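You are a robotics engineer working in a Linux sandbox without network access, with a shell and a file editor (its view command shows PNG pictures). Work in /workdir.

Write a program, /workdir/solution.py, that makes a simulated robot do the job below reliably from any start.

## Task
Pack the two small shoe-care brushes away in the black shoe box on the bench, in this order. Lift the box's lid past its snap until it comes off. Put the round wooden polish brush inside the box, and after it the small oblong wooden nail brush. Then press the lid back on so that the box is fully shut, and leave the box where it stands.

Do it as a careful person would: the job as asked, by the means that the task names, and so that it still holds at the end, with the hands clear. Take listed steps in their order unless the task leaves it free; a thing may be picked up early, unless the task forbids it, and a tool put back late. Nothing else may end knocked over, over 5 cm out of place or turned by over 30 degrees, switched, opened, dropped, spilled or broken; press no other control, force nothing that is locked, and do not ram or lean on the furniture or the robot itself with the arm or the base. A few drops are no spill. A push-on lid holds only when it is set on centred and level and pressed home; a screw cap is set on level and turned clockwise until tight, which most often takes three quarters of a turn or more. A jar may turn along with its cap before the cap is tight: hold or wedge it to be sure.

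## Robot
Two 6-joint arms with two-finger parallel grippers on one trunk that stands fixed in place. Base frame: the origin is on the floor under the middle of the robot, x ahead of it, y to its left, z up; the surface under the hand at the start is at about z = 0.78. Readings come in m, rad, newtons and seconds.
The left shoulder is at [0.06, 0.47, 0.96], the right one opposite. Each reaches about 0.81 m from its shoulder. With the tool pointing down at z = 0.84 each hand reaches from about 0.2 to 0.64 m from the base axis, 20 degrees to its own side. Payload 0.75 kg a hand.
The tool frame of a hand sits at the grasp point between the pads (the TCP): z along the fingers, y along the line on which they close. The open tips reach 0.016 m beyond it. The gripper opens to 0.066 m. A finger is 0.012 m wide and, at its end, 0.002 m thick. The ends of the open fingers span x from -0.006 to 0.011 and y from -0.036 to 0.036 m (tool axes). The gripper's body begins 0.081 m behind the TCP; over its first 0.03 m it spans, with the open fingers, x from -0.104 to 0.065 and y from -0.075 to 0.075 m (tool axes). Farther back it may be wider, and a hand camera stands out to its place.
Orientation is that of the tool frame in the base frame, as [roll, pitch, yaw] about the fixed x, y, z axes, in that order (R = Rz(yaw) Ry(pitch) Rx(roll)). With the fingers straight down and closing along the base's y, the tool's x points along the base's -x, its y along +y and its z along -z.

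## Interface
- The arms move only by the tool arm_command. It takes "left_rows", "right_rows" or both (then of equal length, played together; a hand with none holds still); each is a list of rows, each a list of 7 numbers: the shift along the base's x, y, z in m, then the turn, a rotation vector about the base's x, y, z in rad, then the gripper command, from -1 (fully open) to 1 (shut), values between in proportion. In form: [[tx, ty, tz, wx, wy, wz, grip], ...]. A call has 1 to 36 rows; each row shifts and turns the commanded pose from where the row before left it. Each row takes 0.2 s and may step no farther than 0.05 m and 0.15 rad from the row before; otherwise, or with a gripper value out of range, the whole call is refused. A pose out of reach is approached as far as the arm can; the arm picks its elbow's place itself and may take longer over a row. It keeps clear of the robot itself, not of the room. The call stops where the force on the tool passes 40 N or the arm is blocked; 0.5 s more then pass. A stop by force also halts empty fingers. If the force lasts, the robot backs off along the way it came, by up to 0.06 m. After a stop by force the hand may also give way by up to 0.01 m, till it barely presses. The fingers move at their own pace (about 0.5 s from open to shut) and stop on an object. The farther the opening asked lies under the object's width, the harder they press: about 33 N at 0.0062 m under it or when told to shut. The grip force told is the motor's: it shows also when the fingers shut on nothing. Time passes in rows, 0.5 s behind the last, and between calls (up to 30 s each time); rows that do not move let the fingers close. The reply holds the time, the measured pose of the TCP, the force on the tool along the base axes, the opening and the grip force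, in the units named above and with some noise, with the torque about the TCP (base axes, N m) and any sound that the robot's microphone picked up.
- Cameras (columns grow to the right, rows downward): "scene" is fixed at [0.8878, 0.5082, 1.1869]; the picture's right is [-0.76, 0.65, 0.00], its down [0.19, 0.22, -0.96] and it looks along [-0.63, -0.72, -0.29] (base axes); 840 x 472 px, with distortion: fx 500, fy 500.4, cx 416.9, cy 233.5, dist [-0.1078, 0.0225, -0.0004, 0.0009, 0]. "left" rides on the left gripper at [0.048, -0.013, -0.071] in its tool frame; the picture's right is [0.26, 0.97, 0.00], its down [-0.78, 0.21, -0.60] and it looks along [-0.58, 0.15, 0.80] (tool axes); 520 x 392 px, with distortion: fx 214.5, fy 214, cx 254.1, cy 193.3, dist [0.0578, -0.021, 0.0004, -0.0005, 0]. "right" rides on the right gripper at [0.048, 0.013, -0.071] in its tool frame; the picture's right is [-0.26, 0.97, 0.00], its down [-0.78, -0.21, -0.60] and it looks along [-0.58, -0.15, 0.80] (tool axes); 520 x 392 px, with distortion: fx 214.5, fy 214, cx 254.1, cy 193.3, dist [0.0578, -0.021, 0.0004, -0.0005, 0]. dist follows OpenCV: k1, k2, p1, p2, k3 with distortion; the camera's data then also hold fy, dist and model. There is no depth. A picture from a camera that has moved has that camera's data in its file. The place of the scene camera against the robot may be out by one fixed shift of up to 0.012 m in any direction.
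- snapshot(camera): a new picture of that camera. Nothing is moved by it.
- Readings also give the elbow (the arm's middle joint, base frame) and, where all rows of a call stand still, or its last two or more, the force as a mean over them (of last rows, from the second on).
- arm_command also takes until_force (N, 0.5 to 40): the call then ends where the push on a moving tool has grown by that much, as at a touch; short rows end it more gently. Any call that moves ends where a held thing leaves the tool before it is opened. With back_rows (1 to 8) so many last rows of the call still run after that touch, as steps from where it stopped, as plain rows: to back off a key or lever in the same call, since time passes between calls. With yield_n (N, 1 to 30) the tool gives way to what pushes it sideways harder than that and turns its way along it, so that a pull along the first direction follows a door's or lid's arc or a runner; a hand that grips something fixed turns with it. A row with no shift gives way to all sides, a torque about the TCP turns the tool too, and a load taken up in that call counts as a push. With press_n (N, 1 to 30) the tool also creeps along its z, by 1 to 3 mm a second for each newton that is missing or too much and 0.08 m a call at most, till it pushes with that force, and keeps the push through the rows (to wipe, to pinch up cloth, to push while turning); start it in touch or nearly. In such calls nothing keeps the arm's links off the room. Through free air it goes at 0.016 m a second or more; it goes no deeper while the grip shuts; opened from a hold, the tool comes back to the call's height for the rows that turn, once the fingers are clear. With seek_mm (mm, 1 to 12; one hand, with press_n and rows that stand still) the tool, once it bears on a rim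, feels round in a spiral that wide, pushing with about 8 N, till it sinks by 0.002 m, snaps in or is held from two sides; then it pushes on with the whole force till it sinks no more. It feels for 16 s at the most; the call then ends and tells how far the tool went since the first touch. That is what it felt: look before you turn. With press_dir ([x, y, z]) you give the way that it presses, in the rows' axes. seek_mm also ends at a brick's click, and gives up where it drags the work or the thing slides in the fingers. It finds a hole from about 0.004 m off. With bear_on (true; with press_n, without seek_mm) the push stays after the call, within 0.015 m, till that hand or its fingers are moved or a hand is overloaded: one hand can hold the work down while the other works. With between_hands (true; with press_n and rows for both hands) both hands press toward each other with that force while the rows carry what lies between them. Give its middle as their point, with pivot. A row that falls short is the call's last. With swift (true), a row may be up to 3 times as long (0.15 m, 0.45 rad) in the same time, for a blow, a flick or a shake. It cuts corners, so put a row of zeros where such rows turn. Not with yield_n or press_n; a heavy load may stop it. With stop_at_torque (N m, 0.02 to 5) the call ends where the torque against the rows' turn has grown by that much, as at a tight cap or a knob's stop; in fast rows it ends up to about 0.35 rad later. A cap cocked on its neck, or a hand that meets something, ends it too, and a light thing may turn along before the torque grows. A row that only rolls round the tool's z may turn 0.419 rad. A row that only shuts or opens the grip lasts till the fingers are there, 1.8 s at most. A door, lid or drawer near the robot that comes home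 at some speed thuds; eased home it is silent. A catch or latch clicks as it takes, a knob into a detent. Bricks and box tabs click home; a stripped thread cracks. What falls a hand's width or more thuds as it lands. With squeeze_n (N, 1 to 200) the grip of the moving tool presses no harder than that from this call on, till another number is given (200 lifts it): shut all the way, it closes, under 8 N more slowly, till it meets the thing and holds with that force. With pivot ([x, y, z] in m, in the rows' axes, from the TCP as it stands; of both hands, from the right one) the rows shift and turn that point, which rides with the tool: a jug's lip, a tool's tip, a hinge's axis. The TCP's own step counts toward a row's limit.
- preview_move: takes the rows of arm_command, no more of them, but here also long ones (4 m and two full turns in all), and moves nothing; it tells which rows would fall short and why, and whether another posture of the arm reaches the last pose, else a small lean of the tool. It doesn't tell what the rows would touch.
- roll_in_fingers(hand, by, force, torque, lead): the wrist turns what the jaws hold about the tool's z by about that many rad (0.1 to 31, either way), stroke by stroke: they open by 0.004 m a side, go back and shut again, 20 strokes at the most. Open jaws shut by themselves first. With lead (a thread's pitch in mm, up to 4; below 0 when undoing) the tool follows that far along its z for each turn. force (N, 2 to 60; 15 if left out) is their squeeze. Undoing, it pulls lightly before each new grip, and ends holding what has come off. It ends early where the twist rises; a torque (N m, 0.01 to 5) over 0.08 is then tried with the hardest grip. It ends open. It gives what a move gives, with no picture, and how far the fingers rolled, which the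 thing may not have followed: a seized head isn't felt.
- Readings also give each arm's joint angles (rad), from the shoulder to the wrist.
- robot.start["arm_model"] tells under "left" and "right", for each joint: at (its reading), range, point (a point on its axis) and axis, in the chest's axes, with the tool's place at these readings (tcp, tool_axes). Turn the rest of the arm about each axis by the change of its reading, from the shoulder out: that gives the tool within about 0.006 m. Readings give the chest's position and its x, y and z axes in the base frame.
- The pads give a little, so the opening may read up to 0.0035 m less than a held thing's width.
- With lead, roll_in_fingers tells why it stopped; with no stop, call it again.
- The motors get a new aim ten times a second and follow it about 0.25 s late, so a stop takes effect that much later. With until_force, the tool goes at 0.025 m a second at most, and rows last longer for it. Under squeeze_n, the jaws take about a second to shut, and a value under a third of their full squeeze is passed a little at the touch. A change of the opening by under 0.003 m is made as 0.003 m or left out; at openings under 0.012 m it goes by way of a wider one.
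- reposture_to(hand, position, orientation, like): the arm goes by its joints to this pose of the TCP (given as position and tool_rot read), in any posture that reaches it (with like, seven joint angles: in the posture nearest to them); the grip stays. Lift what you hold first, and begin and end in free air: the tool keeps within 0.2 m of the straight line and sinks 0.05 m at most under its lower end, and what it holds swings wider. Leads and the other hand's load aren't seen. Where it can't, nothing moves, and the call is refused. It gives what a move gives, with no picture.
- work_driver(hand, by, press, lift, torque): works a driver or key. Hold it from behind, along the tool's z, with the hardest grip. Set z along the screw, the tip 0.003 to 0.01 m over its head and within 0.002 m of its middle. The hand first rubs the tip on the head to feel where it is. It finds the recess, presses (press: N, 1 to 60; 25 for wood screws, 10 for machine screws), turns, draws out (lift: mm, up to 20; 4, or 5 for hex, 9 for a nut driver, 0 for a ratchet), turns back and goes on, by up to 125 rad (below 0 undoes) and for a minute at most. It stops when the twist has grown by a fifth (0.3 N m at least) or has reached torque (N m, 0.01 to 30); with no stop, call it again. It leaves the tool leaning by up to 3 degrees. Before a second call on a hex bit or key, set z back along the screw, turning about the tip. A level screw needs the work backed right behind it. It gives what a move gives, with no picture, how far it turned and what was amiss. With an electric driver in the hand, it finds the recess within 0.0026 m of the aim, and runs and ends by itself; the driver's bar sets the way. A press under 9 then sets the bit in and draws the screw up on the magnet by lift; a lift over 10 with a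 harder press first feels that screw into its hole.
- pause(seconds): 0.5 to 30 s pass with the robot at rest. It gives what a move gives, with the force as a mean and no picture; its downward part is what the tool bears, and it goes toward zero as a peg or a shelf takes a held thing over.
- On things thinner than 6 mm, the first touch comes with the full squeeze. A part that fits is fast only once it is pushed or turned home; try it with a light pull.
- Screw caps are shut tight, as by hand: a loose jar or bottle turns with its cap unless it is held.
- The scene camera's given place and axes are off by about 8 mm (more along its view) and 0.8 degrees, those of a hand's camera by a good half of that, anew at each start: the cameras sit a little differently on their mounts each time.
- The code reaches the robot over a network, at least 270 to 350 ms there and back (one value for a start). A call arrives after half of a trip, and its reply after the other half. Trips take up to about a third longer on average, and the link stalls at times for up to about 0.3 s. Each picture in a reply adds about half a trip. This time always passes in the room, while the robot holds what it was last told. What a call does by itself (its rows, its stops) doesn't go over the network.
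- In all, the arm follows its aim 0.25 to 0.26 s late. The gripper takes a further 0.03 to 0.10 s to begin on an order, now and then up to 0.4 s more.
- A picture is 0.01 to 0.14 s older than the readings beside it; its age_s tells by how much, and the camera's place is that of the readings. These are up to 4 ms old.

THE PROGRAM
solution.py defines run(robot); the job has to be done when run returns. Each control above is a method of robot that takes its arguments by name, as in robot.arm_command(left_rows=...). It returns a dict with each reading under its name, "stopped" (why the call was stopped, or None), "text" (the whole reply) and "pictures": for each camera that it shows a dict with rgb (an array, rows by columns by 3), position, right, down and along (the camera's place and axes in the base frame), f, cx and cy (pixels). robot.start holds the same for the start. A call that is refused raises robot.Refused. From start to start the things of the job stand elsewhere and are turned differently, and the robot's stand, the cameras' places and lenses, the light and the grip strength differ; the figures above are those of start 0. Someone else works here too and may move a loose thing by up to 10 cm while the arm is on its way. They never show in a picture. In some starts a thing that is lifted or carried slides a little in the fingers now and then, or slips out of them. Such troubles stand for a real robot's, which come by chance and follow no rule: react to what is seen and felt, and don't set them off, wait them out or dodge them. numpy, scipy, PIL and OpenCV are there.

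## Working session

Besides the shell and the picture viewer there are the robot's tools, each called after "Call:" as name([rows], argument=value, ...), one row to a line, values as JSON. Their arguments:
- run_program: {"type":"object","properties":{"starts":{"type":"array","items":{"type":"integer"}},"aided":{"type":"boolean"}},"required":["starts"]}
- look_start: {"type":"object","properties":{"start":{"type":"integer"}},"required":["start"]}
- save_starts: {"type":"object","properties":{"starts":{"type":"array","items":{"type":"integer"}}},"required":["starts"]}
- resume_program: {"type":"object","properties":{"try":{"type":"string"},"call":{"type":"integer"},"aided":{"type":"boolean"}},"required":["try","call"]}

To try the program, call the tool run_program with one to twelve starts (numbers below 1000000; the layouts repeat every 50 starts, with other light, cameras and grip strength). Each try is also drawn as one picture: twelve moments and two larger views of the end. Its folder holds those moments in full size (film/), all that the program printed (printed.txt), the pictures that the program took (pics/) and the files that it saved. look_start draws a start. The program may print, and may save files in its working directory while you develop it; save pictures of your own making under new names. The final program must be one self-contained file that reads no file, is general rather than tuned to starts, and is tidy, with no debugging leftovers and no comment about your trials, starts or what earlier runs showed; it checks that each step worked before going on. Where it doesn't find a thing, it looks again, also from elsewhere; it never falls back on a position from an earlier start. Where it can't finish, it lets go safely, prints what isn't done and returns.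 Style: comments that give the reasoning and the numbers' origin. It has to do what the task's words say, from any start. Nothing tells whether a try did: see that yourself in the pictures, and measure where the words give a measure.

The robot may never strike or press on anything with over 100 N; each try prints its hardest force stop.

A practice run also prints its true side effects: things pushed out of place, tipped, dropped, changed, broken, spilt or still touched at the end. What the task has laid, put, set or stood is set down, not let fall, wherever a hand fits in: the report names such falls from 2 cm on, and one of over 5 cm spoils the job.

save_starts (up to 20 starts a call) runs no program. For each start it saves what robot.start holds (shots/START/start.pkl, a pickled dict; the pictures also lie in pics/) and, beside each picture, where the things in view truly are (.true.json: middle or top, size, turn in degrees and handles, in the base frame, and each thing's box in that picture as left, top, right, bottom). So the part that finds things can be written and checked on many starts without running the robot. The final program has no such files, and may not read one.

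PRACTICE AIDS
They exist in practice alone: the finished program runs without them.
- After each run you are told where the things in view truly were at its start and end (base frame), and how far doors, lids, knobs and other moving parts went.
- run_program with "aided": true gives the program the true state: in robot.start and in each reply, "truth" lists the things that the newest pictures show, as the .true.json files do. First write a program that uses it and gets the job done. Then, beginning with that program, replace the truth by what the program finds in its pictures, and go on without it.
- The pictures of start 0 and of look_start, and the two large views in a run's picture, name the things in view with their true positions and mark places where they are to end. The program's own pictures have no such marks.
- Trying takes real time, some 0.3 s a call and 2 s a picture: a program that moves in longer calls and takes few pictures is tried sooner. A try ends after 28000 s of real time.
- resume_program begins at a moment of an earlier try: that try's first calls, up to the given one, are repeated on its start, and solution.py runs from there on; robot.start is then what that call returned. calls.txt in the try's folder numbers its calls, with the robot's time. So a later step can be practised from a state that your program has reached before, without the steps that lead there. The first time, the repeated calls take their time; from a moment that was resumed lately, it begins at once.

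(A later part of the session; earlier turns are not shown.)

```bash
cd /workdir; sed -n 134,222p src/h_job.py; cat src/d_things.py; cat dev/x_slip.py; cat dev/wrap.py; cat dev/mk.sh dev/lg.sh dev/sub.py
```

```text
        left, right = self.body.arms
        pry_R = turn(Z, 3) @ slanting(25, -X)      # turned a little, so that the far finger bears

        def poses(gap, lift=0.0):
            # The skirt ends 0.084 m up, and the round brush, which may stand close by, 0.062 m.
            # The far finger is in line with the left hand, or the squeeze would turn the box.
            return {left: self.box * at_tip([0.003, BOX[1] / 2 + 0.002 + gap, 0.068 + gap], inward(1)),
                    right: self.box * at_tip([-0.013, -BOX[1] / 2 - gap, 0.066 + lift + gap / 3], pry_R)}

        self.travel(poses(0.06))
        self.check_box()
        left.gap, right.gap = 0.0, 0.03
        try:
            self.body.move(poses(0.015), step=0.015)
            self.check_box()
            self.body.settle(poses(0.003), step=0.006, within=0.0015)
            push = {left: -squeeze * self.box.R[:, 1], right: squeeze * self.box.R[:, 1]}
            self.body.move({left: left.pose, right: poses(-0.002)[right]}, least=8, push=push, rest=2)
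            start = poses(-0.002, 0.008)[right]
            self.body.move({right: start}, least=3, push=push, rest=1)
            far_tip = start.at([0.002, -0.016, TIP[2]])
            rolled = [start.turned(turn(self.box.R[:, 1], angle), far_tip) for angle in range(0, 55, 6)]
            for k in (3, 6, 9):
                self.body.move({right: rolled[k - 2:k + 1]}, least=2, push=push, rest=1)
            # Rolled as far as the hand may go, the fingers spread to lift the rest of the way.
            for gap in (0.037, 0.044, 0.05):
                if self.snapped:
                    self.body.set_gap(right, gap)
            right.gap = 0.03
            self.body.move({right: rolled[6].shifted(-0.012 * Z)}, least=5, push={right: 0.6 * push[right]})
        finally:
            self.draw_back(left, right)

    # ------------------------------------------------------------ the lid

    def find_lid(self):
        """See how the lid lies on the box."""
        beside = SHUT * pinch(-0.07 - max(shift_of(self.lid), 0)).shifted(0.02 * Z)
        self.travel({self.left: self.left.within_reach(self.box * OVERVIEW, ahead=0.2), self.right: self.box * beside})
        # A lid that has slipped out of the fingers may lie on the rim anyhow.
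        askew = [Pose([x, y, BOX[2] + LID[2] / 4], turn(Z, yaw) @ turn(X, 5))
                 for x, y, yaw in itertools.product((-0.035, 0, 0.035), (-0.09, -0.045, 0), (-15, 0, 15))]
        half_turn = Pose(R=turn(Z, 180))
        guided = [SHUT, *map(astride, (0, SET_DOWN, 0.08, ASIDE)), half_turn * astride(0.01) * half_turn, self.lid]
        sight = self.eyes.look_for_lid(self.shoot(), guided, askew)
        if not sight:
            self.lost = True
            raise Setback("the lid is not seen on the box")
        # Where the box's walls hold the lid, they tell its pose better than the pictures do.
        self.eyes.lid = next(pose for pose in (SHUT, astride(shift_of(sight.lid)), sight.lid)
                             if lies_like(sight.lid, pose))

    def pinch_lid(self):
        right = self.right
        overhang = -BOX[1] / 2 - self.lid.at([0, -LID[1] / 2, -LID[2] / 2])[1]
        # Told to go 0.004 m into the wall, the finger is sure to get as deep as it can.
        depth = min(overhang + 0.004, 0.014)

        def pose(depth):
            return self.box * self.lid * pinch(depth)

        self.body.move({right: pose(-0.016)}, step=0.015)
        self.check_box()
        self.body.settle({right: pose(-0.002)}, step=0.006)
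        self.body.move({right: pose(depth)}, step=0.003, touching=True, rest=1)
        self.eyes.box_may_have_moved(0.003, 0.01)
        self.check_box()
        self.body.set_gap(right, 0.0)
        if not 0.028 < right.opening < 0.042 or self.snapped:
            raise Setback("the lid is not loose between the fingers")
        # The pads set the lid's height and roll in the hand, but not its place across them.
        across = (pose(0).inverse() * right.pose).p @ pinch(0).R[0]
        right.load = pinch(min(depth, overhang)).shifted(across * X).inverse()

    def let_lid_go(self):
        """Open the right hand and lower it till the lid's end hangs midway between the fingers.

        A finger that still touched would drag the lid along, so the hand leaves down its slope.
        """
        self.body.set_gap(self.right, FULL_OPENING)
        height = BENCH + self.lid.at([0, -LID[1] / 2, 0])[2] + 0.002
        free = Pose([*self.right.pose.p[:2], height], self.box.R @ slanting(10, Z))
        self.body.move({self.right: [free, free.shifted(self.box.R @ [0, -0.025, -0.004])]},
                       step=0.005, swing=0.06, touching=True)

    def holding_lid(self, x, z, pitch, roll, yaw):
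        """The right hand's pose that has the lid's underside so far across and above the right wall."""
        if not self.right.load:
            raise Setback("the lid has slipped out")


# ---------------------------------------------------------------- what the things look like

BENCH = 0.78
BOX = np.array([0.191, 0.311, 0.116])       # across, along, high
LID = np.array([0.199, 0.319, 0.036])
SKIRT = 0.033                               # how far the lid goes down over the rim
SHUT = Pose([0, 0, 0.102])                  # middle of the shut lid over the box's foot
BOX_PART = (cuboid(BOX, [0, 0, BOX[2] / 2]), 0.0, True)
LID_PART = (cuboid(LID), 0.004)


def over_box(box, points, margin=0.0):
    return np.all(np.abs(box.inverse().at(points))[..., :2] < BOX[:2] / 2 + margin, -1)


def lid_part(pose):
    return pose.at(LID_PART[0]), LID_PART[1]


def astride(shift):
    """The lid slid to the right on the box: its left end stands on the long walls, its top rests
    on the right wall, and its long skirts hang down on either side and guide it."""
    R = turn(X, np.degrees(np.arcsin(SKIRT / (LID[1] / 2 - shift + BOX[1] / 2))))
    return Pose([0, LID[1] / 2 - shift, BOX[2]] - R @ [0, LID[1] / 2, -LID[2] / 2], R)


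def shift_of(lid):
    """How far the lid's left end lies to the right of its place on the shut box."""
    return LID[1] / 2 - lid.at([0, LID[1] / 2, -LID[2] / 2])[1]


def lies_like(lid, pose):
    """Whether the lid's corners are all within about a third of a skirt of where that pose has them."""
    return np.linalg.norm(lid.at(LID_PART[0]) - pose.at(LID_PART[0]), axis=1).max() < 0.012


def lies_astride(lid):
    return lies_like(lid, astride(shift_of(lid)))


# Sections through a finger, fitted to its outline in the hand cameras: z, then the range of
# x, then the range of y beyond half the opening (tool axes).
FINGER = [(0.016, -0.0002, 0.0092, 0.0, 0.002), (-0.02, -0.0126, 0.0166, 0.0033, 0.0172),
          (-0.065, -0.027, 0.030, 0.005, 0.034)]


def finger_parts(opening, piece):
    sections = FINGER[piece:piece + 2]
    return [(np.array([[sections[k][1 + i], side * (opening / 2 + sections[k][3 + j]), sections[k][0]]
                       for i, j, k in SIDES]), 0.0) for side in (-1, 1)]


def span(x, y, z):
    return np.array([[x[i], y[j], z[k]] for i, j, k in SIDES])


# The hand behind the fingers (tool axes): rail, camera, housing, wrist.
HAND = [span((-0.025, 0.025), (-0.075, 0.075), (-0.076, -0.095)),
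        span((0.025, 0.065), (-0.026, 0.026), (-0.069, -0.09)),
        span((-0.106, -0.05), (-0.03, 0.03), (-0.083, -0.11)),
        span((-0.03, 0.03), (-0.03, 0.03), (-0.095, -0.16))]
BRUSH_IN_HAND = span((-0.05, 0.055), (-0.02, 0.02), (-0.005, 0.05))


# ======== practice only: let go on purpose, to exercise the recovery
_play2 = Body.play
_F = {}
def _chain():
    f = sys._getframe(2); names = []
    while f:
        if isinstance(f.f_locals.get('self'), _Job): names.append(f.f_code.co_name)
        f = f.f_back
    return names
def _slip(self, commands, *a, **k):
    if not _F:
        rnd = np.random.default_rng(int(abs(self.robot.start['left_position'][0] * 1e4) + abs(self.robot.start['right_position'][1] * 1e7)))
        _F['lid'] = [rnd.choice(['lift_lid', 'guide_lid_down', 'guide_lid_down', 'slide_lid_aside']), 0, rnd.uniform(.4, 1)]
        if _F['lid'][0] == 'guide_lid_down': _F['lid'][1] = rnd.integers(0, 5)
        for n in ('round', 'nail'): _F[n] = [rnd.choice(['pick', 'travel', 'travel']), 0, rnd.uniform(.15, 1)]
        builtins.print({n: (str(v[0]), int(v[1]), round(v[2], 1)) for n, v in _F.items()})
    for arm in commands:
        if arm.load and len(commands) == 1:
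            n = 'lid' if arm is self.right else 'nail' if _S['job'].packed.get(ROUND) and abs(arm.opening - .035) < .002 and _S.get('brush') is NAIL else 'round'
            f = _F[n]
            if n in WHICH and f[0] == _chain()[0]:
                f[1] -= 1
                if f[1] == -1:
                    poses = commands[arm][:max(1, int(len(commands[arm]) * f[2]))]
                    _play2(self, {arm: poses})
                    _w('#%d' % _S['n'], '!! SLIP', n)
                    for g in (-1.0, 1.0):
                        self.take(self.robot.arm_command(**{arm.side + '_rows': [[0.0] * 6 + [g]] * 4}))
                    _w('#%d' % _S['n'], '   after', _tr(_ALL, True))
                    return 'the held thing left the tool'
    return _play2(self, commands, *a, **k)
Body.play = _slip
_pack = Job.pack
def _pk(self, brush):
    _S['brush'] = brush; _pack(self, brush)
Job.pack = _pk
WHICH = ('lid', 'round', 'nail')


# ======== practice-only logging (not part of the final program)
import pickle, traceback, builtins, os, sys
_run, _fit, _find, _sight, _Job, _play = run, fit_outlines, find_brushes, Eyes.sight, Job, Body.play
_log = open('log.txt', 'w'); _S = dict(n=0, truth={}, job=None, rec=[], img=0, t=0)
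np.set_printoptions(precision=3, suppress=True, linewidth=220)
def _w(*a): builtins.print(*a, file=_log, flush=True)
_ALL = ('box lid', 'shoe box', 'round polish brush', 'nail brush'); _last = {}
def _tr(names=('box lid', 'shoe box'), changed=False):
    T = _S['truth']; o = ''
    for n in names:
        if n in T:
            t = T[n]; x = ' %s[%.0f %.0f %.0f y%.0f t%.0f %.0f-%.0f]' % (n.split()[-1 if 'box' in n else 0], *(1000 * np.array(t['centre'])), t['yaw'], t['tilt'], *(1000 * np.array(t['foot_top_z'])))
            if not changed or _last.get(n) != x: o += x
            if changed: _last[n] = x
    return o
def _arms(arms):
    return ' '.join('%s%s F%s o%.1f/%.0f' % (a.side[0].upper(), np.round(a.pose.p * 1000).astype(int), np.round(a.force).astype(int), a.opening * 1000, a.grip_force) for a in arms)
def _where():
    f = sys._getframe(2); names = []
    while f:
        if isinstance(f.f_locals.get('self'), _Job) and f.f_code.co_name not in ('work', 'insist', '<lambda>', '<genexpr>'): names.append(f.f_code.co_name)
        f = f.f_back
    return '<'.join(names[:2])
def print(*a):
    _w('#%d' % _S['n'], '!!', *a); builtins.print('#%d' % _S['n'], str(a[0])[:110])
def _p(self, commands, *a, **k):
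    try: return _play(self, commands, *a, **k)
    finally: _w('#%d' % _S['n'], '%.0fs' % _S['t'], _where(), _arms(commands), '|', _tr(_ALL, True))
Body.play = _p
_move = Body.move
def _m(self, goals, *a, **k):
    _move(self, goals, *a, **k)
    if k.get('touching'):
        for arm, g in goals.items():
            d = (g[-1] if isinstance(g, list) else g).minus(arm.pose); _w('#%d' % _S['n'], '   miss', np.round(d[:3] * 1000).astype(int), np.round(np.degrees(d[3:]), 1))
Body.move = _m
class _Robot:
    def __init__(s, r): s._r = r; s.start = r.start; s.Refused = r.Refused; s._note(r.start)
    def _note(s, r):
        for t in r.get('truth') or []: _S['truth'][t['name']] = t
        _S['t'] = r.get('time', _S['t'])
        x = [l for l in r['text'].split('\n') if l and not l.startswith(('left_', 'right_', 'chest', 'time', 'It is shown', 'left joints', 'right joints', 'stops so far'))]
        if x and _S['n'] and 'time' in r: _w('#%d' % _S['n'], '>>', [l[:200] for l in x])
    def __getattr__(s, name):
        def call(**k):
            r = getattr(s._r, name)(**k); _S['n'] += 1; s._note(r); return r
        return call
def _save(im, tag):
    _S['img'] += 1; name = '%03d_%d_%s' % (_S['n'], _S['img'], tag)
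    cv2.putText(im, name, (4, 14), 0, 0.5, (0, 255, 255), 1); cv2.imwrite('v' + name + '.jpg', im, [1, 88])
def _bgr(v): return np.ascontiguousarray((255 * (v.rgb[..., ::-1].clip(0, 255) / 255.) ** .65).astype(np.uint8))
def fit_outlines(views, things, movers):
    f = _fit(views, things, movers); _S['last'] = (views, things)
    if len(things[0].parts) == 2 and things[0].parts[0][0][:, 2].max() < .05: _w('#%d' % _S['n'], '   mount', f.hits, np.round(f.shares, 2), np.round(f.state, 1))
    return f
def overlay(v, things):
    im = _bgr(v); own, P, O, matt = outlines(v, things)
    S, free, wrong = edge_strengths(v, P, O * np.linalg.norm(P - v.camera.p, axis=1, keepdims=True) / v.K[0, 0], matt, 3)
    for u, st, fr, ow, wr in zip(v.pixels(P), S, free, own, wrong):
        if fr: cv2.circle(im, (int(u[0] * 4), int(u[1] * 4)), 10 if wr else 5, ((255, 255, 0) if ow else (0, 255, 0)) if st[2:5].max() > .1 and abs(st.argmax() - 3) < 2 else ((255, 0, 255) if ow else (0, 0, 255)), -1, cv2.LINE_AA, 2)
    return im
def _s(self, shots, *a, **k):
    if _S.get('shots') is not shots:
        _S['id'] = 0
        _S['rec'].append(dict(n=_S['n'], shots=[s._replace(arm=s.arm.side)._asdict() for s in shots], a=a, k=k, box=self.box, lid=self.lid, cov=self.covariance.copy(), loads={m.side: m.load for m in self.body.arms},
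                          offsets={m.side: m.offset for m in self.body.arms}, mounts={m.side: p for m, p in self.mounts.items()}, truth=dict(_S['truth']), arms={m.side: (m.reading, m.J) for m in self.body.arms}))
        _S['best'] = -1
    _S['shots'] = shots
    s = _sight(self, shots, *a, **k); views, things = _S['last']
    if s.merit <= _S['best']: return s
    _S['best'] = s.merit
    o = 'box %s y%.1f' % (np.round(s.box.p[:2] * 1000), np.degrees(log(s.box.R)[2]))
    if s.lid is not None:
        h = self.body.right; lid = h.reading.plus(h.J @ s.offsets[h]) * s.lid if h.load else s.box * s.lid; rel = (s.box * SHUT).inverse() * lid
        o += ' lid/seat %s %s' % (np.round(rel.p * 1000), np.round(np.degrees(log(rel.R)), 1))
    for sh in shots[-2:]:
        d = sh.J @ (s.offsets[sh.arm] - sh.arm.offset); o += ' d%s %s %.1f' % (sh.arm.side[0], np.round(d[:3] * 1000), np.degrees(np.linalg.norm(d[3:])))
    _w('#%d' % _S['n'], '   sight', s.hits.astype(int), np.round(s.shares, 2), 's%.1f' % s.surprise, o, '|', _tr(_ALL, True))
    for v, sh in list(zip(views, shots))[-2:]:
        _save(overlay(v, things), sh.arm.side)
    return s
Eyes.sight = _s
def _note(view, F, tag):
    im = _bgr(view); o = ''
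    for f in F:
        for m, c in zip(silhouette(view, f.brush, f.pose), ((0, 255, 0), (255, 0, 255))): cv2.drawContours(im, cv2.findContours(m.copy(), 0, 1)[0], -1, c, 1)
        o += ' %s%d %s y%.0f s%.2f v%.2f' % (f.brush.name[:4], [r is f.rest for r in f.brush.rests].index(True), np.round(f.spot * 1000), f.yaw, f.score, f.visible(view))
    _w('#%d' % _S['n'], '   brushes' + tag, o); _save(im, 'brush')
def find_brushes(view, *a, **k):
    F = _find(view, *a, **k); _note(view, F, ''); return F
_follow = follow
def follow(view, in_box, find, reach):
    f = _follow(view, in_box, find, reach)
    if reach > 0.01: _note(view, [f], '~')
    return f
_best = Places.best
def _b(self, brush, held):
    p = _best(self, brush, held); b = p * held
    _w('#%d' % _S['n'], '   place hand', np.round(p.p * 1000), 'brush', np.round(b.at(brush.middle) * 1000), 'tilt %.0f' % np.degrees(np.arccos(b.R[2, 2])), 'stretch %.3f' % self.arm.stretch(p.p, p.R)); return p
Places.best = _b
class Job(_Job):
    def __init__(self, robot):
        super().__init__(robot); _S['job'] = self
    def pack(self, brush):
        if UPTO != 'lid': super().pack(brush)
def _plain(x):
    if isinstance(x, Pose): return ('Pose', x.p, x.R)
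    if isinstance(x, dict): return {k: _plain(v) for k, v in x.items()}
    if isinstance(x, (list, tuple)): return [_plain(v) for v in x]
    return x
def run(robot):
    try: _run(_Robot(robot))
    except Exception:
        _w(traceback.format_exc()); builtins.print('CRASH', traceback.format_exc()[-300:])
    _w('end', _tr(_ALL))
    if KEEP: pickle.dump(_plain(_S['rec']), open('rec.pkl', 'wb'))
KEEP = True
UPTO = None
#!/bin/sh
cd /workdir && cat src/*.py dev/wrap.py "$@" > solution.py && python3 -m py_compile solution.py && wc -l solution.py
#!/bin/sh
# compact log: lg.sh run from to
sed -e 's/   */ /g' -e 's/\[ /[/g' -e 's/\. / /g' -e 's/\.\]/]/g' -e 's/ d[lr] \[[^]]*\] [0-9.]*//g' -e 's/<[a-z_]*//' -e 's/ o6[56]\.[0-9]\/0//g' -e 's/ 780-896//' /workdir/runs/$1/log.txt | awk -v a=${2:-0} -v b=${3:-9999} '{n=substr($1,2)+0; if ($1!~/^#/ || (n>=a && n<=b)) print}' | cut -c1-${4:-175}
def sub(path, *pairs):
    s=open('/workdir/'+path).read()
    for a,b in pairs:
        assert s.count(a)==1,(path,a,s.count(a))
        s=s.replace(a,b)
    open('/workdir/'+path,'w').write(s)
def s1(name,a,b): sub('src/'+name+'.py',(a,b))
```

```bash
cd /workdir; cat src/a_geom.py src/b_arm.py src/e_brush.py
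```

```text
import copy
import itertools
from collections import namedtuple

import cv2
import numpy as np
from scipy.interpolate import NearestNDInterpolator
from scipy.ndimage import gaussian_filter1d
from scipy.spatial.transform import Rotation

X, Y, Z = np.eye(3)


def unit(v):
    return np.asarray(v, float) / np.linalg.norm(v)


def units(vectors):
    return vectors / np.linalg.norm(vectors, axis=-1, keepdims=True)


def dots(a, b):
    return np.sum(a * b, -1)


def apart(a, b):
    return np.linalg.norm(a[:2] - b[:2])


def turn(axis, degrees):
    return Rotation.from_rotvec(unit(axis) * np.radians(degrees)).as_matrix()


def exp(rotvec):
    return Rotation.from_rotvec(rotvec).as_matrix()


def log(matrix):
    return Rotation.from_matrix(matrix).as_rotvec()


class Pose:
    """A rigid frame: origin p, axes in the columns of R."""

    def __init__(self, p=(0, 0, 0), R=np.eye(3)):
        self.p, self.R = np.array(p, float), np.array(R, float)

    def __mul__(self, other):
        return Pose(self.at(other.p), self.R @ other.R)

    def at(self, points):
        return np.asarray(points, float) @ self.R.T + self.p

    def inverse(self):
        return Pose(-self.p @ self.R, self.R.T)

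    def shifted(self, shift):
        return Pose(self.p + shift, self.R)

    def turned(self, R, about):
        return Pose(about + R @ (self.p - about), R @ self.R)

    def plus(self, step):
        """step: a shift and a rotation vector about the origin, both in the outer axes."""
        return Pose(self.p + step[:3], exp(step[3:]) @ self.R)

    def minus(self, other):
        return np.r_[self.p - other.p, log(self.R @ other.R.T)]


def tool_axes(fingers, closing):
    """Tool orientation from the way the fingers point (z) and the line they close on (y)."""
    z = unit(fingers)
    y = unit(np.asarray(closing, float) - z * np.dot(closing, z))
    return np.c_[np.cross(y, z), y, z]


# ---------------------------------------------------------------- arms

FULL_OPENING = 0.066
TIP = np.array([0.0045, 0, 0.016])          # midway between the ends of the fingers, in tool axes
DOWN = tool_axes(-Z, Y)
# Distances from shoulder to wrist. Past REACH an arm can no longer be steered, and from
# EASY_REACH on, the elbow's friction reads as a force of 25 N and more.
FULL_STRETCH, REACH, EASY_REACH = 0.606, 0.594, 0.575
# A joint stands still until its command leads it by this much (rad, shoulder to wrist);
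# measured by turning each joint to and fro in small steps.
DEAD_BAND = np.array([0.003, 0.019, 0.008, 0.005, 0.006, 0.006])
STIFFNESS = np.array([135, 350, 450, 100, 180, 60])     # N m a radian, from pressing on the bench
STIR = 0.003           # a joint's turn (rad) over which the lead swings to its other side


class Arm:
    """One arm: kinematics, and commands that lead the wanted pose by the joints' friction."""

    def __init__(self, side, start):
        self.side = side
        model = start["arm_model"][side]
        chest = Pose(start["chest position"], np.array(start["chest axes"]).T)
        self.joints = [j for j, axis in enumerate(model["axis"]) if any(axis)]
        self.axes = [unit(chest.R @ model["axis"][j]) for j in self.joints]
        self.points = [chest.at(model["point"][j]) for j in self.joints]
        self.q_model = np.array(model["at"])[self.joints]
        self.tool_model = chest * Pose(model["tcp"], exp(log(np.array(model["tool_axes"]).T)))
        self.shoulder, self.wrist = self.points[1], self.tool_model.inverse().at(self.points[4])
        self.read(start)
        self.command = self.reading
        self.sag = np.zeros(6)       # what the command leads by beyond friction, learnt on the way
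        self.offset = np.zeros(6)    # true joint angles minus read ones, as the cameras show them
        self.push = np.zeros(3)      # force asked for
        self.gap = FULL_OPENING      # opening asked for
        self.load = None             # pose of what the fingers hold, in the tool frame

    def read(self, reply):
        value = lambda name: np.array(reply[f"{self.side}_{name}"], float)
        self.reading = Pose(value("position"), Rotation.from_euler("xyz", value("tool_rot")).as_matrix())
        self.q = value("joint angles")[self.joints]
        self.opening = float(value("opening"))
        self.grip_force = float(value("gripper_force"))
        self.force = value("contact_force")
        self.J = self.forward(self.q)[1]

    @property
    def pose(self):
        return self.reading.plus(self.J @ self.offset)

    def forward(self, q):
        """Tool pose and Jacobian at joint angles q."""
        link, axes, points = Pose(), [], []
        for axis, point, angle in zip(self.axes, self.points, q - self.q_model):
            axes.append(link.R @ axis)
            points.append(link.at(point))
            link = link * Pose().turned(exp(axis * angle), point)
        tool = link * self.tool_model
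        return tool, np.c_[np.cross(axes, tool.p - np.array(points)), axes].T

    def solve(self, pose, q):
        """Joint angles near q for a pose, and their Jacobian."""
        tool, J = self.forward(q)
        # The last joint takes up the roll first, or a large one would flip the wrist.
        R = tool.R.T @ pose.R
        q = q + np.eye(6)[5] * np.arctan2(R[1, 0] - R[0, 1], R[0, 0] + R[1, 1]) * (J[3:, 5] @ tool.R[:, 2])
        for _ in range(40):
            q[2] = max(q[2], 0.1)                           # the elbow bends one way only
            q[5] = (q[5] + np.pi) % (2 * np.pi) - np.pi     # the hand rolls half a turn either way
            tool, J = self.forward(q)
            miss = pose.minus(tool)
            if np.abs(miss).max() < 1e-4:
                break
            step = np.linalg.solve(J.T @ J + 1e-5 * np.eye(6), J.T @ miss)
            q += step * min(1, 0.3 / np.abs(step).max())
        return q, J

    def stretch(self, p, R):
        """Distance from shoulder to wrist for tool positions p and orientation R."""
        return np.linalg.norm(p + R @ self.wrist - self.shoulder, axis=-1)

    def bend(self, p, R):
        """Sine of the angle by which the fingers point under the forearm's line.

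        Near 0 two axes of the wrist line up, and it would have to whirl to follow a short way.
        """
        way = p + R @ self.wrist - self.shoulder
        length = np.linalg.norm(way, axis=-1, keepdims=True)
        # Upper arm and forearm are equally long.
        pitch = np.arcsin(way[..., 2:] / length) - np.arccos(np.minimum(length / FULL_STRETCH, 1))
        return dots(R[..., 2], units(way * [1, 1, 0]) * np.sin(pitch) - Z * np.cos(pitch))

    def within_reach(self, pose, ahead=0.0):
        """The pose, leant toward the shoulder as far as is needed, about a point `ahead` of the fingers."""
        # Only low down, among the things, is the way the hand leans worth a stretched arm.
        reach = np.interp(pose.p[2], [0.9, 0.97], [REACH, EASY_REACH])
        axis, point = np.cross(pose.R[:, 2], pose.p - self.shoulder), pose.at(ahead * Z)
        for _ in range(120):
            if self.stretch(pose.p, pose.R) <= reach:
                break
            pose = pose.turned(turn(axis, 0.5), point)
        return pose

    def route(self, *goals):
        """Straight ways to the goals, on which the hand turns as its joints' ranges allow."""
        path, q, p = [], self.q, self.pose.p
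        for goal in map(self.within_reach, goals):
            q_goal = self.solve(goal, q)[0]
            n = int(np.abs(q_goal - q).max() / 0.4) + 1
            path += [Pose(p + (goal.p - p) * k / n, self.forward(q + (q_goal - q) * k / n)[0].R)
                     for k in range(1, n)] + [goal]
            q, p = q_goal, goal.p
        return path

    def commands(self, path, push):
        """Commanded poses that make the hand follow the true poses of `path`.

        Each joint's command is put a dead band ahead of it on the side toward which it has to
        turn, and farther by what the force `push` takes, which sets in evenly along the path.
        A hand that only has to stand up to that force gets no lead, so that friction helps it.
        """
        band = DEAD_BAND * (distance(self.pose, path[-1]) > 1e-6)
        q, J = self.solve(self.reading, self.q)
        lead = np.linalg.lstsq(J, self.command.minus(self.reading), rcond=1e-3)[0] - self.sag
        lead = np.clip(lead - self.push @ J[:3] / STIFFNESS, -DEAD_BAND, DEAD_BAND)
        result = []
        for pose, force in zip(path, np.linspace(self.push, push, len(path) + 1)[1:]):
            pose = self.within_reach(pose)
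            J = self.solve(pose.plus(-J @ self.offset), q)[1]
            pose = self.within_reach(pose.plus(-J @ self.offset))
            q_next, J = self.solve(pose, q)
            lead = np.clip(lead + 2 * band * (q_next - q) / STIR, -band, band)
            q = q_next
            result.append(pose.plus(J @ (lead + self.sag + force @ J[:3] / STIFFNESS)))
        self.lead, self.push = lead, np.array(push, float)
        return result

    def learn_sag(self):
        """After a move through free air, what the command leads by beyond friction is sag."""
        J = self.forward(self.q)[1]
        sag = np.linalg.lstsq(J, self.command.minus(self.reading), rcond=1e-3)[0] - self.lead
        self.sag += 0.7 * (np.clip(sag, -0.05, 0.05) - self.sag)


def between(start, goals, step, swing, least=1):
    """Poses from start through the goals, at most `step` m and `swing` rad apart."""
    path = []
    for goal in goals:
        way = goal.minus(start)
        n = max(int(max(np.linalg.norm(way[:3]) / step, np.linalg.norm(way[3:]) / swing)) + 1, least)
        path += [start.plus(way * k / n) for k in range(1, n + 1)]
        start = goal
    return path


def distance(a, b):
    """How far two poses lie apart; a turn counts as the shift that it gives 0.15 m away."""
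    return np.linalg.norm(a.minus(b) * [1, 1, 1, 0.15, 0.15, 0.15])


class Setback(Exception):
    """A step did not work this time."""


class Body:
    """Both arms, moved along paths of true poses."""

    def __init__(self, robot):
        self.robot = robot
        self.left, self.right = Arm("left", robot.start), Arm("right", robot.start)
        self.arms = (self.left, self.right)
        self.sounds = ""

    def listen(self, reply):
        self.sounds += " ".join(line for line in reply["text"].splitlines() if line.startswith("heard"))

    def take(self, reply):
        self.listen(reply)
        for arm in self.arms:
            arm.read(reply)
            # Nothing that is carried here is under 0.02 m thick.
            if arm.opening < 0.018:
                arm.load = None

    def play(self, commands, rest=0):
        """Send commanded poses, one list for each arm that moves; return why they stopped short."""
        rows = {}
        for arm, poses in commands.items():
            # Rows are limited to 0.05 m and 0.15 rad.
            poses = between(arm.command, poses, 0.048, 0.145)
            grip = float(np.clip(1 - 2 * arm.gap / FULL_OPENING, -1, 1))
            rows[arm] = [[*map(float, b.minus(a)), grip] for a, b in zip([arm.command] + poses, poses)]
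            arm.command = poses[-1]
        count = max(map(len, rows.values())) + rest
        for own in rows.values():
            own += [[0.0] * 6 + own[-1][6:]] * (count - len(own))
        for k in range(0, count, 36):
            reply = self.robot.arm_command(**{f"{arm.side}_rows": own[k:k + 36] for arm, own in rows.items()})
            self.take(reply)
            if reply["stopped"] or "as far as the arm can" in reply["text"]:
                for arm in rows:
                    arm.command, arm.push = arm.reading, np.zeros(3)
                return reply["stopped"] or "a pose was out of reach"
        return None

    def move(self, goals, step=0.03, swing=0.11, least=1, push=None, touching=False, rest=0):
        """Move arms through their goals ({arm: pose or poses}), `step` m and `swing` rad a row."""
        paths = {arm: between(arm.pose, poses if isinstance(poses, list) else [poses], step, swing, least)
                 for arm, poses in goals.items()}
        for restarts in itertools.count():
            stop = self.play({arm: arm.commands(path, (push or {}).get(arm, np.zeros(3)))
                              for arm, path in paths.items()}, rest)
            if not stop:
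                break
            # A stretched arm's own friction can pass the force limit; a real load bears it up.
            friction = "force" in stop and any(arm.stretch(arm.pose.p, arm.pose.R) > EASY_REACH - 0.01
                                               and arm.force[2] < 20 for arm in goals)
            if push or not friction or restarts == 3:
                raise Setback(stop.split(";")[0])
            for arm, path in paths.items():
                paths[arm] = path[np.argmin([distance(pose, arm.pose) for pose in path]):]
        if not (touching or push):
            for arm in goals:
                arm.learn_sag()

    def settle(self, goals, within=0.002, **options):
        """Move, then correct until the readings agree with the goals."""
        self.move(goals, **options)
        ends = {arm: arm.within_reach(poses[-1] if isinstance(poses, list) else poses)
                for arm, poses in goals.items()}
        for _ in range(3):
            off = {arm: pose for arm, pose in ends.items() if distance(pose, arm.pose) > within}
            if not off:
                break
            self.move(off)

    def set_gap(self, arm, gap):
        arm.gap, arm.load = gap, None
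        self.play({arm: [arm.command]}, rest=2)


# ---------------------------------------------------------------- finding the brushes

def rings(profile, stretch=(0.0, 0.0)):
    """Points on rings (height, radius), each pulled apart by `stretch` into a rounded oblong."""
    angles = (np.arange(16) + 0.5) * np.pi / 8
    ways = np.c_[np.cos(angles), np.sin(angles)]
    return np.concatenate([np.c_[ways * radius + np.sign(ways) * stretch, np.full(16, z)] for z, radius in profile])


class Brush:
    """A brush: convex pieces of wood, its bristles, its long axis, and the ways it can rest.

    Each way is given as a tilt, the points at which it can then be gripped, its width there, and
    the turn (degrees) after which it looks the same again.
    """

    def __init__(self, name, wood, bristles, axis, ways):
        self.name, self.wood, self.bristles, self.axis = name, wood, bristles, axis
        self.points = np.concatenate([*wood, bristles])
        self.middle = np.array([0, 0, self.points[:, 2].max() / 2])
        self.rests = [Rest(Pose(-R @ self.middle * [1, 1, 0] - Z * (self.points @ R[2]).min(), R), *rest)
                      for R, *rest in ways]
        # For trying its fit among other things: some of its points, and more along its sides.
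        self.probes = np.r_[self.points[::3], self.points[::7] * [0.35, 1, 1]]


Rest = namedtuple("Rest", "pose grips width period")
ROUND = Brush("round polish brush",
              [rings([(0.019, 0.022), (0.027, 0.022), (0.032, 0.0115)]),
               rings([(0.036, 0.0115), (0.052, 0.0165), (0.061, 0.011)])],
              rings([(0.0, 0.020), (0.019, 0.019)]), Z,
              [(np.eye(3), [(0, 0, 0.049)], 0.033, 1), (turn(Y, 95), [(0.003, 0, 0.022)], 0.044, 360)])
NAIL = Brush("nail brush",
             [rings([(0.016, 0.009), (0.019, 0.010), (0.031, 0.010), (0.034, 0.007)], (0.0375, 0.008))],
             rings([(0.0, 0.005), (0.015, 0.005)], (0.034, 0.008)), X,
             [(turn(X, roll), [(x, 0, z) for x in (0, -0.014, 0.014, -0.024, 0.024, -0.031, 0.031)], 0.036, period)
              for roll, z, period in ((0, 0.021, 180), (77, 0.017, 360), (180, 0.022, 180))])
# What a brush is matched as: its kind, how it rests, and its heading in steps of 20 degrees.
SHAPES = [(brush, rest, yaw) for brush in (ROUND, NAIL) for rest in brush.rests for yaw in range(0, rest.period, 20)]
# These few do for a first search: on its side or back, the nail brush looks much as it does upright.
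ROUGH = [(brush, rest, yaw) for brush, rest, yaw in SHAPES if rest is brush.rests[0] or brush is ROUND and yaw % 60 == 0]
GRAIN = 0.002       # m a pixel in a close-up


class Find(namedtuple("Find", "score brush rest yaw spot")):
    """A match at a spot on the bench. Brushes in full view score 0.65 to 1.2; shadows and shoes stay under 0.6."""

    @property
    def pose(self):
        return Pose(self.spot, turn(Z, self.yaw)) * self.rest.pose

    @property
    def middle(self):
        return self.pose.at(self.brush.middle)

    def visible(self, view):
        return view.sample(view.brown, self.pose.at(self.brush.points)[None])[1].mean()


def silhouette(view, brush, pose):
    """Masks of the brush's wood and of its bristles, as far as the wood leaves them in view."""
    wood, bristles = np.zeros((2, *view.free.shape), np.uint8)
    pieces = [(piece, 1) for piece in brush.wood] + [(brush.bristles, 0)]
    # From the far piece to the near one, so that each covers what lies behind it.
    for piece, is_wood in sorted(pieces, key=lambda it: -np.linalg.norm(pose.at(it[0].mean(0)) - view.camera.p)):
        corners = cv2.convexHull(np.rint(view.pixels(pose.at(piece)) * 16).astype(np.int32))
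        cv2.fillConvexPoly(wood, corners, is_wood, shift=4)
        cv2.fillConvexPoly(bristles, corners, 1 - is_wood, shift=4)
    return wood, bristles


def close_up(view, point, half):
    """What the camera would show if aimed at the point: GRAIN m a pixel there, `half` pixels each way."""
    camera = Pose(view.camera.p, tool_axes(point - view.camera.p, view.camera.R[:, 1]))
    f = np.linalg.norm(point - camera.p) / GRAIN
    v, u = np.mgrid[-half:half + 1, -half:half + 1] / f
    rgb, seen = view.sample(view.rgb, camera.at(np.dstack([u, v, np.ones_like(u)])))
    close = View(dict(rgb=rgb, f=f, cx=half, cy=half, full_red=view.full_red), camera)
    close.free = seen.astype(np.uint8)
    return close


def slopes(image):
    """Gradients as complex numbers. Squared, they are the same whichever side of an edge is lighter."""
    return (cv2.Sobel(image, cv2.CV_32F, 1, 0) + 1j * cv2.Sobel(image, cv2.CV_32F, 0, 1)) / 8


def cues(view, in_box):
    """Maps of edges (two), of what is neither wood nor ground, of wood's tint, and of bristles."""
    red, green, blue = np.moveaxis(view.rgb, -1, 0)
    light, saturation = np.log(red + green + 20), 1 - blue / (red + 5)
    # Wood whose red is overexposed comes out pale, and of any hue.
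    glaring = red > 0.94 * view.full_red
    brown = np.clip((red - blue - 6) / np.where(glaring, 15, 0.15 * red + 8) - 0.6, 0, 1)
    ground = (brown == 1) & (view.free > 0)
    if ground.sum() < 300:
        return np.zeros((5, *red.shape), np.float32)
    # The brushes' wood is yellower than the bench, and redder than the card, by about 0.08 in hue.
    off = (view.hue - np.median(view.hue[ground])) * (-1 if in_box else 1)
    foreign = np.maximum(1 - brown, np.clip(np.abs(off) / 0.1 - 2.5, 0, 1) * ~glaring)
    tint = np.clip(off / 0.06, 0, 1) * (1 - foreign)
    dark = np.clip((np.median(light[ground]) - light - 0.45) / 0.6, 0, 1)
    # Less their blurred copy, the pictures lose the soft edges of shadows. Each slope is given
    # in units of what the bench's grain makes.
    edges = [slopes(image - 0.8 * cv2.GaussianBlur(image, (0, 0), 3)) * gain
             for image, gain in ((light, 80), (view.hue, 200 * brown), (saturation, 200))]
    edge = sum(e * e for e in edges) / (sum(np.abs(e) ** 2 for e in edges) + 1)
    return np.float32([edge.real, edge.imag, foreign, tint, 2 * np.maximum(dark, foreign) - 1]) * view.free


def template(view, find):
    """Weights for the maps of `cues` where a brush would show, and their upper left corner."""
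    masks = silhouette(view, find.brush, find.pose)
    x, y, width, height = cv2.boundingRect(masks[0] | masks[1])
    x, y = max(x - 5, 0), max(y - 5, 0)
    wood, bristles = (cv2.GaussianBlur(np.float32(mask[y:y + height + 10, x:x + width + 10]), (0, 0), 0.8)
                      for mask in masks)
    own = wood + bristles
    around = cv2.dilate(own, np.ones((9, 9))) - cv2.dilate(own, np.ones((3, 3)))
    outer, inner = slopes(own), slopes(bristles)
    edge = np.where(np.abs(outer) > np.abs(inner), outer, inner) ** 2
    edge, bristles, wood, around = (weights / max(total, 1) for weights, total in (
        (edge, np.abs(edge).sum()), (bristles, bristles.sum() + 0.1 * wood.sum()), (wood, wood.sum()), (around, around.sum())))
    # The outline counts most, since it is the same in any light.
    return np.float32([edge.real, edge.imag, -0.4 * (wood + around), 0.35 * (wood - around),
                       0.15 * (bristles - bristles.sum() * wood)]), x, y


def match(view, in_box, spot, shapes, reach):
    """The shape that fits best within `reach` m of the spot, as measured across the line of sight."""
    reach = int(reach / GRAIN)
    view = close_up(view, spot + 0.02 * Z, reach + 33)
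    maps, finds = cues(view, in_box), []
    for shape in shapes:
        find = Find(0, *shape, spot)
        weights, x, y = template(view, find)
        left, top = max(x - reach, 0), max(y - reach, 0)
        window = maps[:, top:y + weights.shape[1] + reach, left:x + weights.shape[2] + reach]
        scores = sum(cv2.matchTemplate(*pair, cv2.TM_CCORR) for pair in zip(window, weights))
        _, score, _, (u, v) = cv2.minMaxLoc(scores)
        found = view.on_level(view.pixels(find.middle) + [u + left - x, v + top - y], find.middle[2])
        # A brush stands on its bristles unless another pose fits clearly better.
        finds.append(Find(score - 0.15 * (find.rest is not find.brush.rests[0]), *shape, spot + found[0] - find.middle))
    return max(finds, key=lambda find: find.score)


def follow(view, in_box, find, reach):
    """Match a brush anew near where it was found, ever more finely."""
    for step in (8, 3, 1.5):
        find = match(view, in_box, find.spot, [(find.brush, find.rest, find.yaw + k * step) for k in (0, -1, 1)], reach)
        reach = 0.008
    return find


def find_brushes(view, in_box, allowed):
    """Search the view tile by tile for brushes, at the points for which `allowed` holds."""
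    view = copy.copy(view)
    pixels = np.mgrid[20:view.free.shape[1]:48, 28:view.free.shape[0]:48].reshape(2, -1).T
    ground = cv2.dilate(view.free & (view.brown > 0.5), np.ones((21, 21)))[pixels[:, 1], pixels[:, 0]]
    points = view.on_level(pixels[ground > 0], BENCH + 0.02)
    ranges = np.linalg.norm(points - view.camera.p, axis=1)
    tiles = [k for k, point in enumerate(points) if ranges[k] < 0.6 and allowed(point, 0.04)]
    rough, finds = {}, []
    for _ in range(4 if tiles else 0):
        # Half a tile is 0.12 rad wide.
        rough = {k: rough.get(k) or match(view, in_box, points[k] - 0.02 * Z, ROUGH, 0.12 * ranges[k]) for k in tiles}
        find = max(rough.values(), key=lambda find: find.score)
        if find.score < 0.35:
            break
        find = follow(view, in_box, match(view, in_box, find.spot, SHAPES, 0.03), 0.008)
        if find.score > 0.55 and allowed(find.middle, 0):
            finds.append(find)
        view.free = view.free & ~cv2.dilate(np.maximum(*silhouette(view, find.brush, find.pose)), np.ones((5, 5)))
        rough = {k: other for k, other in rough.items() if apart(other.spot, find.spot) > 0.08}
    return finds
```

```bash
cd /workdir; sed -n 218,262p src/h_job.py; cp -r src old/src033; sh dev/lg.sh 038_start206 0 999 200 | grep -E "brushes|!!" | head -40
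```

```text
    def holding_lid(self, x, z, pitch, roll, yaw):
        """The right hand's pose that has the lid's underside so far across and above the right wall."""
        if not self.right.load:
            raise Setback("the lid has slipped out")
        R = turn(Z, yaw) @ turn(X, pitch) @ turn(Y, -roll)
        lid = Pose([x, -BOX[1] / 2, BOX[2] + z] - R @ [0, SET_DOWN - BOX[1] / 2, -LID[2] / 2], R)
        return self.box * lid * self.right.load.inverse()

    def guide_lid_down(self):
        """Hold the lid clear of the box, look, and bring it down; tell whether its skirts went past the rim."""
        right = self.right
        self.body.move({right: self.holding_lid(-0.008, 0.038, *FUNNEL[0][2:])}, step=0.008, swing=0.03, touching=True)
        self.eyes.box_may_have_moved(0.005, 0.015)
        sight = self.eyes.look_for_lid(self.shoot(), [None], [None])
        if sight and right.load:
            self.been_off, right.load = True, sight.lid
        self.body.settle({right: self.holding_lid(*FUNNEL[0])}, step=0.008, swing=0.03)
        for stage in FUNNEL[1:-1]:
            self.body.move({right: self.holding_lid(*stage)}, step=0.004, swing=0.02, touching=True)
        # A free hand ends within 0.003 m of its goal. A skirt on the rim holds it up by twice that,
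        # and pressing on would lever the lid out of the fingers.
        return right.pose.p[2] < self.holding_lid(*FUNNEL[-2]).p[2] + 0.0045

    def lift_lid(self):
        """Lift the loose lid clear of the box, and lay it astride."""
        right = self.right
        try:
            self.pinch_lid()
            # The far end droops in the pinch, and would jam on the box if it lagged behind.
            lifted = right.pose.turned(turn(self.box.R[:, 0], 4), right.pose.p)
            lifted.p[2] = BENCH + BOX[2] + 0.05
            self.body.move({right: lifted}, step=0.008, swing=0.03, touching=True)
            if any(self.guide_lid_down() for _ in range(3)):
                self.body.move({right: self.holding_lid(*FUNNEL[-1])}, step=0.004, swing=0.02, touching=True)
            self.eyes.lid = astride(SET_DOWN)
            self.let_lid_go()
        finally:
            self.body.set_gap(right, FULL_OPENING)
            self.draw_back(right)

    def slide_lid_aside(self):
        right = self.right
        try:
            self.pinch_lid()
#60 !! SLIP lid
#65 !! Setback: the held thing left the tool
#88 brushes roun0 [582 166 780] y0 s0.89 v1.00
#90 brushes roun0 [581 168 780] y0 s0.97 v1.00
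#92 brushes~ roun0 [581 166 780] y-5 s0.98 v1.00
#94 brushes~ roun0 [579 168 780] y-14 s0.87 v1.00
#99 !! SLIP round
#102 !! Setback: the held thing left the tool
#104 brushes nail0 [364 69 780] y78 s0.60 v0.53
#106 brushes nail0 [368 71 780] y68 s1.20 v1.00
#108 brushes 
#110 brushes nail0 [368 70 780] y69 s0.77 v0.75 nail0 [596 279 780] y90 s0.56 v1.00
#112 brushes 
#114 brushes 
#116 brushes nail0 [369 72 780] y69 s1.04 v0.99
#118 brushes 
#120 brushes roun0 [356 52 780] y2 s0.78 v0.95
#122 brushes~ roun0 [356 49 780] y10 s0.66 v1.00
#124 brushes~ roun0 [362 50 780] y11 s0.61 v1.00
#128 !! Setback: the fingers missed the round polish brush
#130 brushes 
#132 brushes 
#134 brushes nail0 [368 72 780] y70 s1.03 v0.95 nail0 [592 279 780] y90 s0.55 v1.00
#136 brushes 
#138 brushes 
#140 brushes nail0 [368 71 780] y69 s1.03 v1.00
#142 brushes nail0 [368 71 780] y66 s1.13 v1.00
#144 brushes 
#146 brushes nail0 [368 72 780] y66 s1.16 v1.00
#148 brushes 
#150 brushes roun1 [520 -17 780] y240 s1.02 v1.00
#152 brushes 
#154 brushes 
#156 brushes nail1 [375 67 780] y82 s0.56 v0.72
#158 brushes nail0 [367 72 780] y66 s1.10 v1.00
#160 brushes~ nail0 [367 72 780] y68 s1.03 v1.00
#162 brushes~ nail0 [367 72 780] y70 s0.92 v1.00
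#167 !! SLIP nail
#170 !! Setback: the held thing left the tool
#172 brushes nail0 [340 82 780] y25 s0.64 v0.75
```

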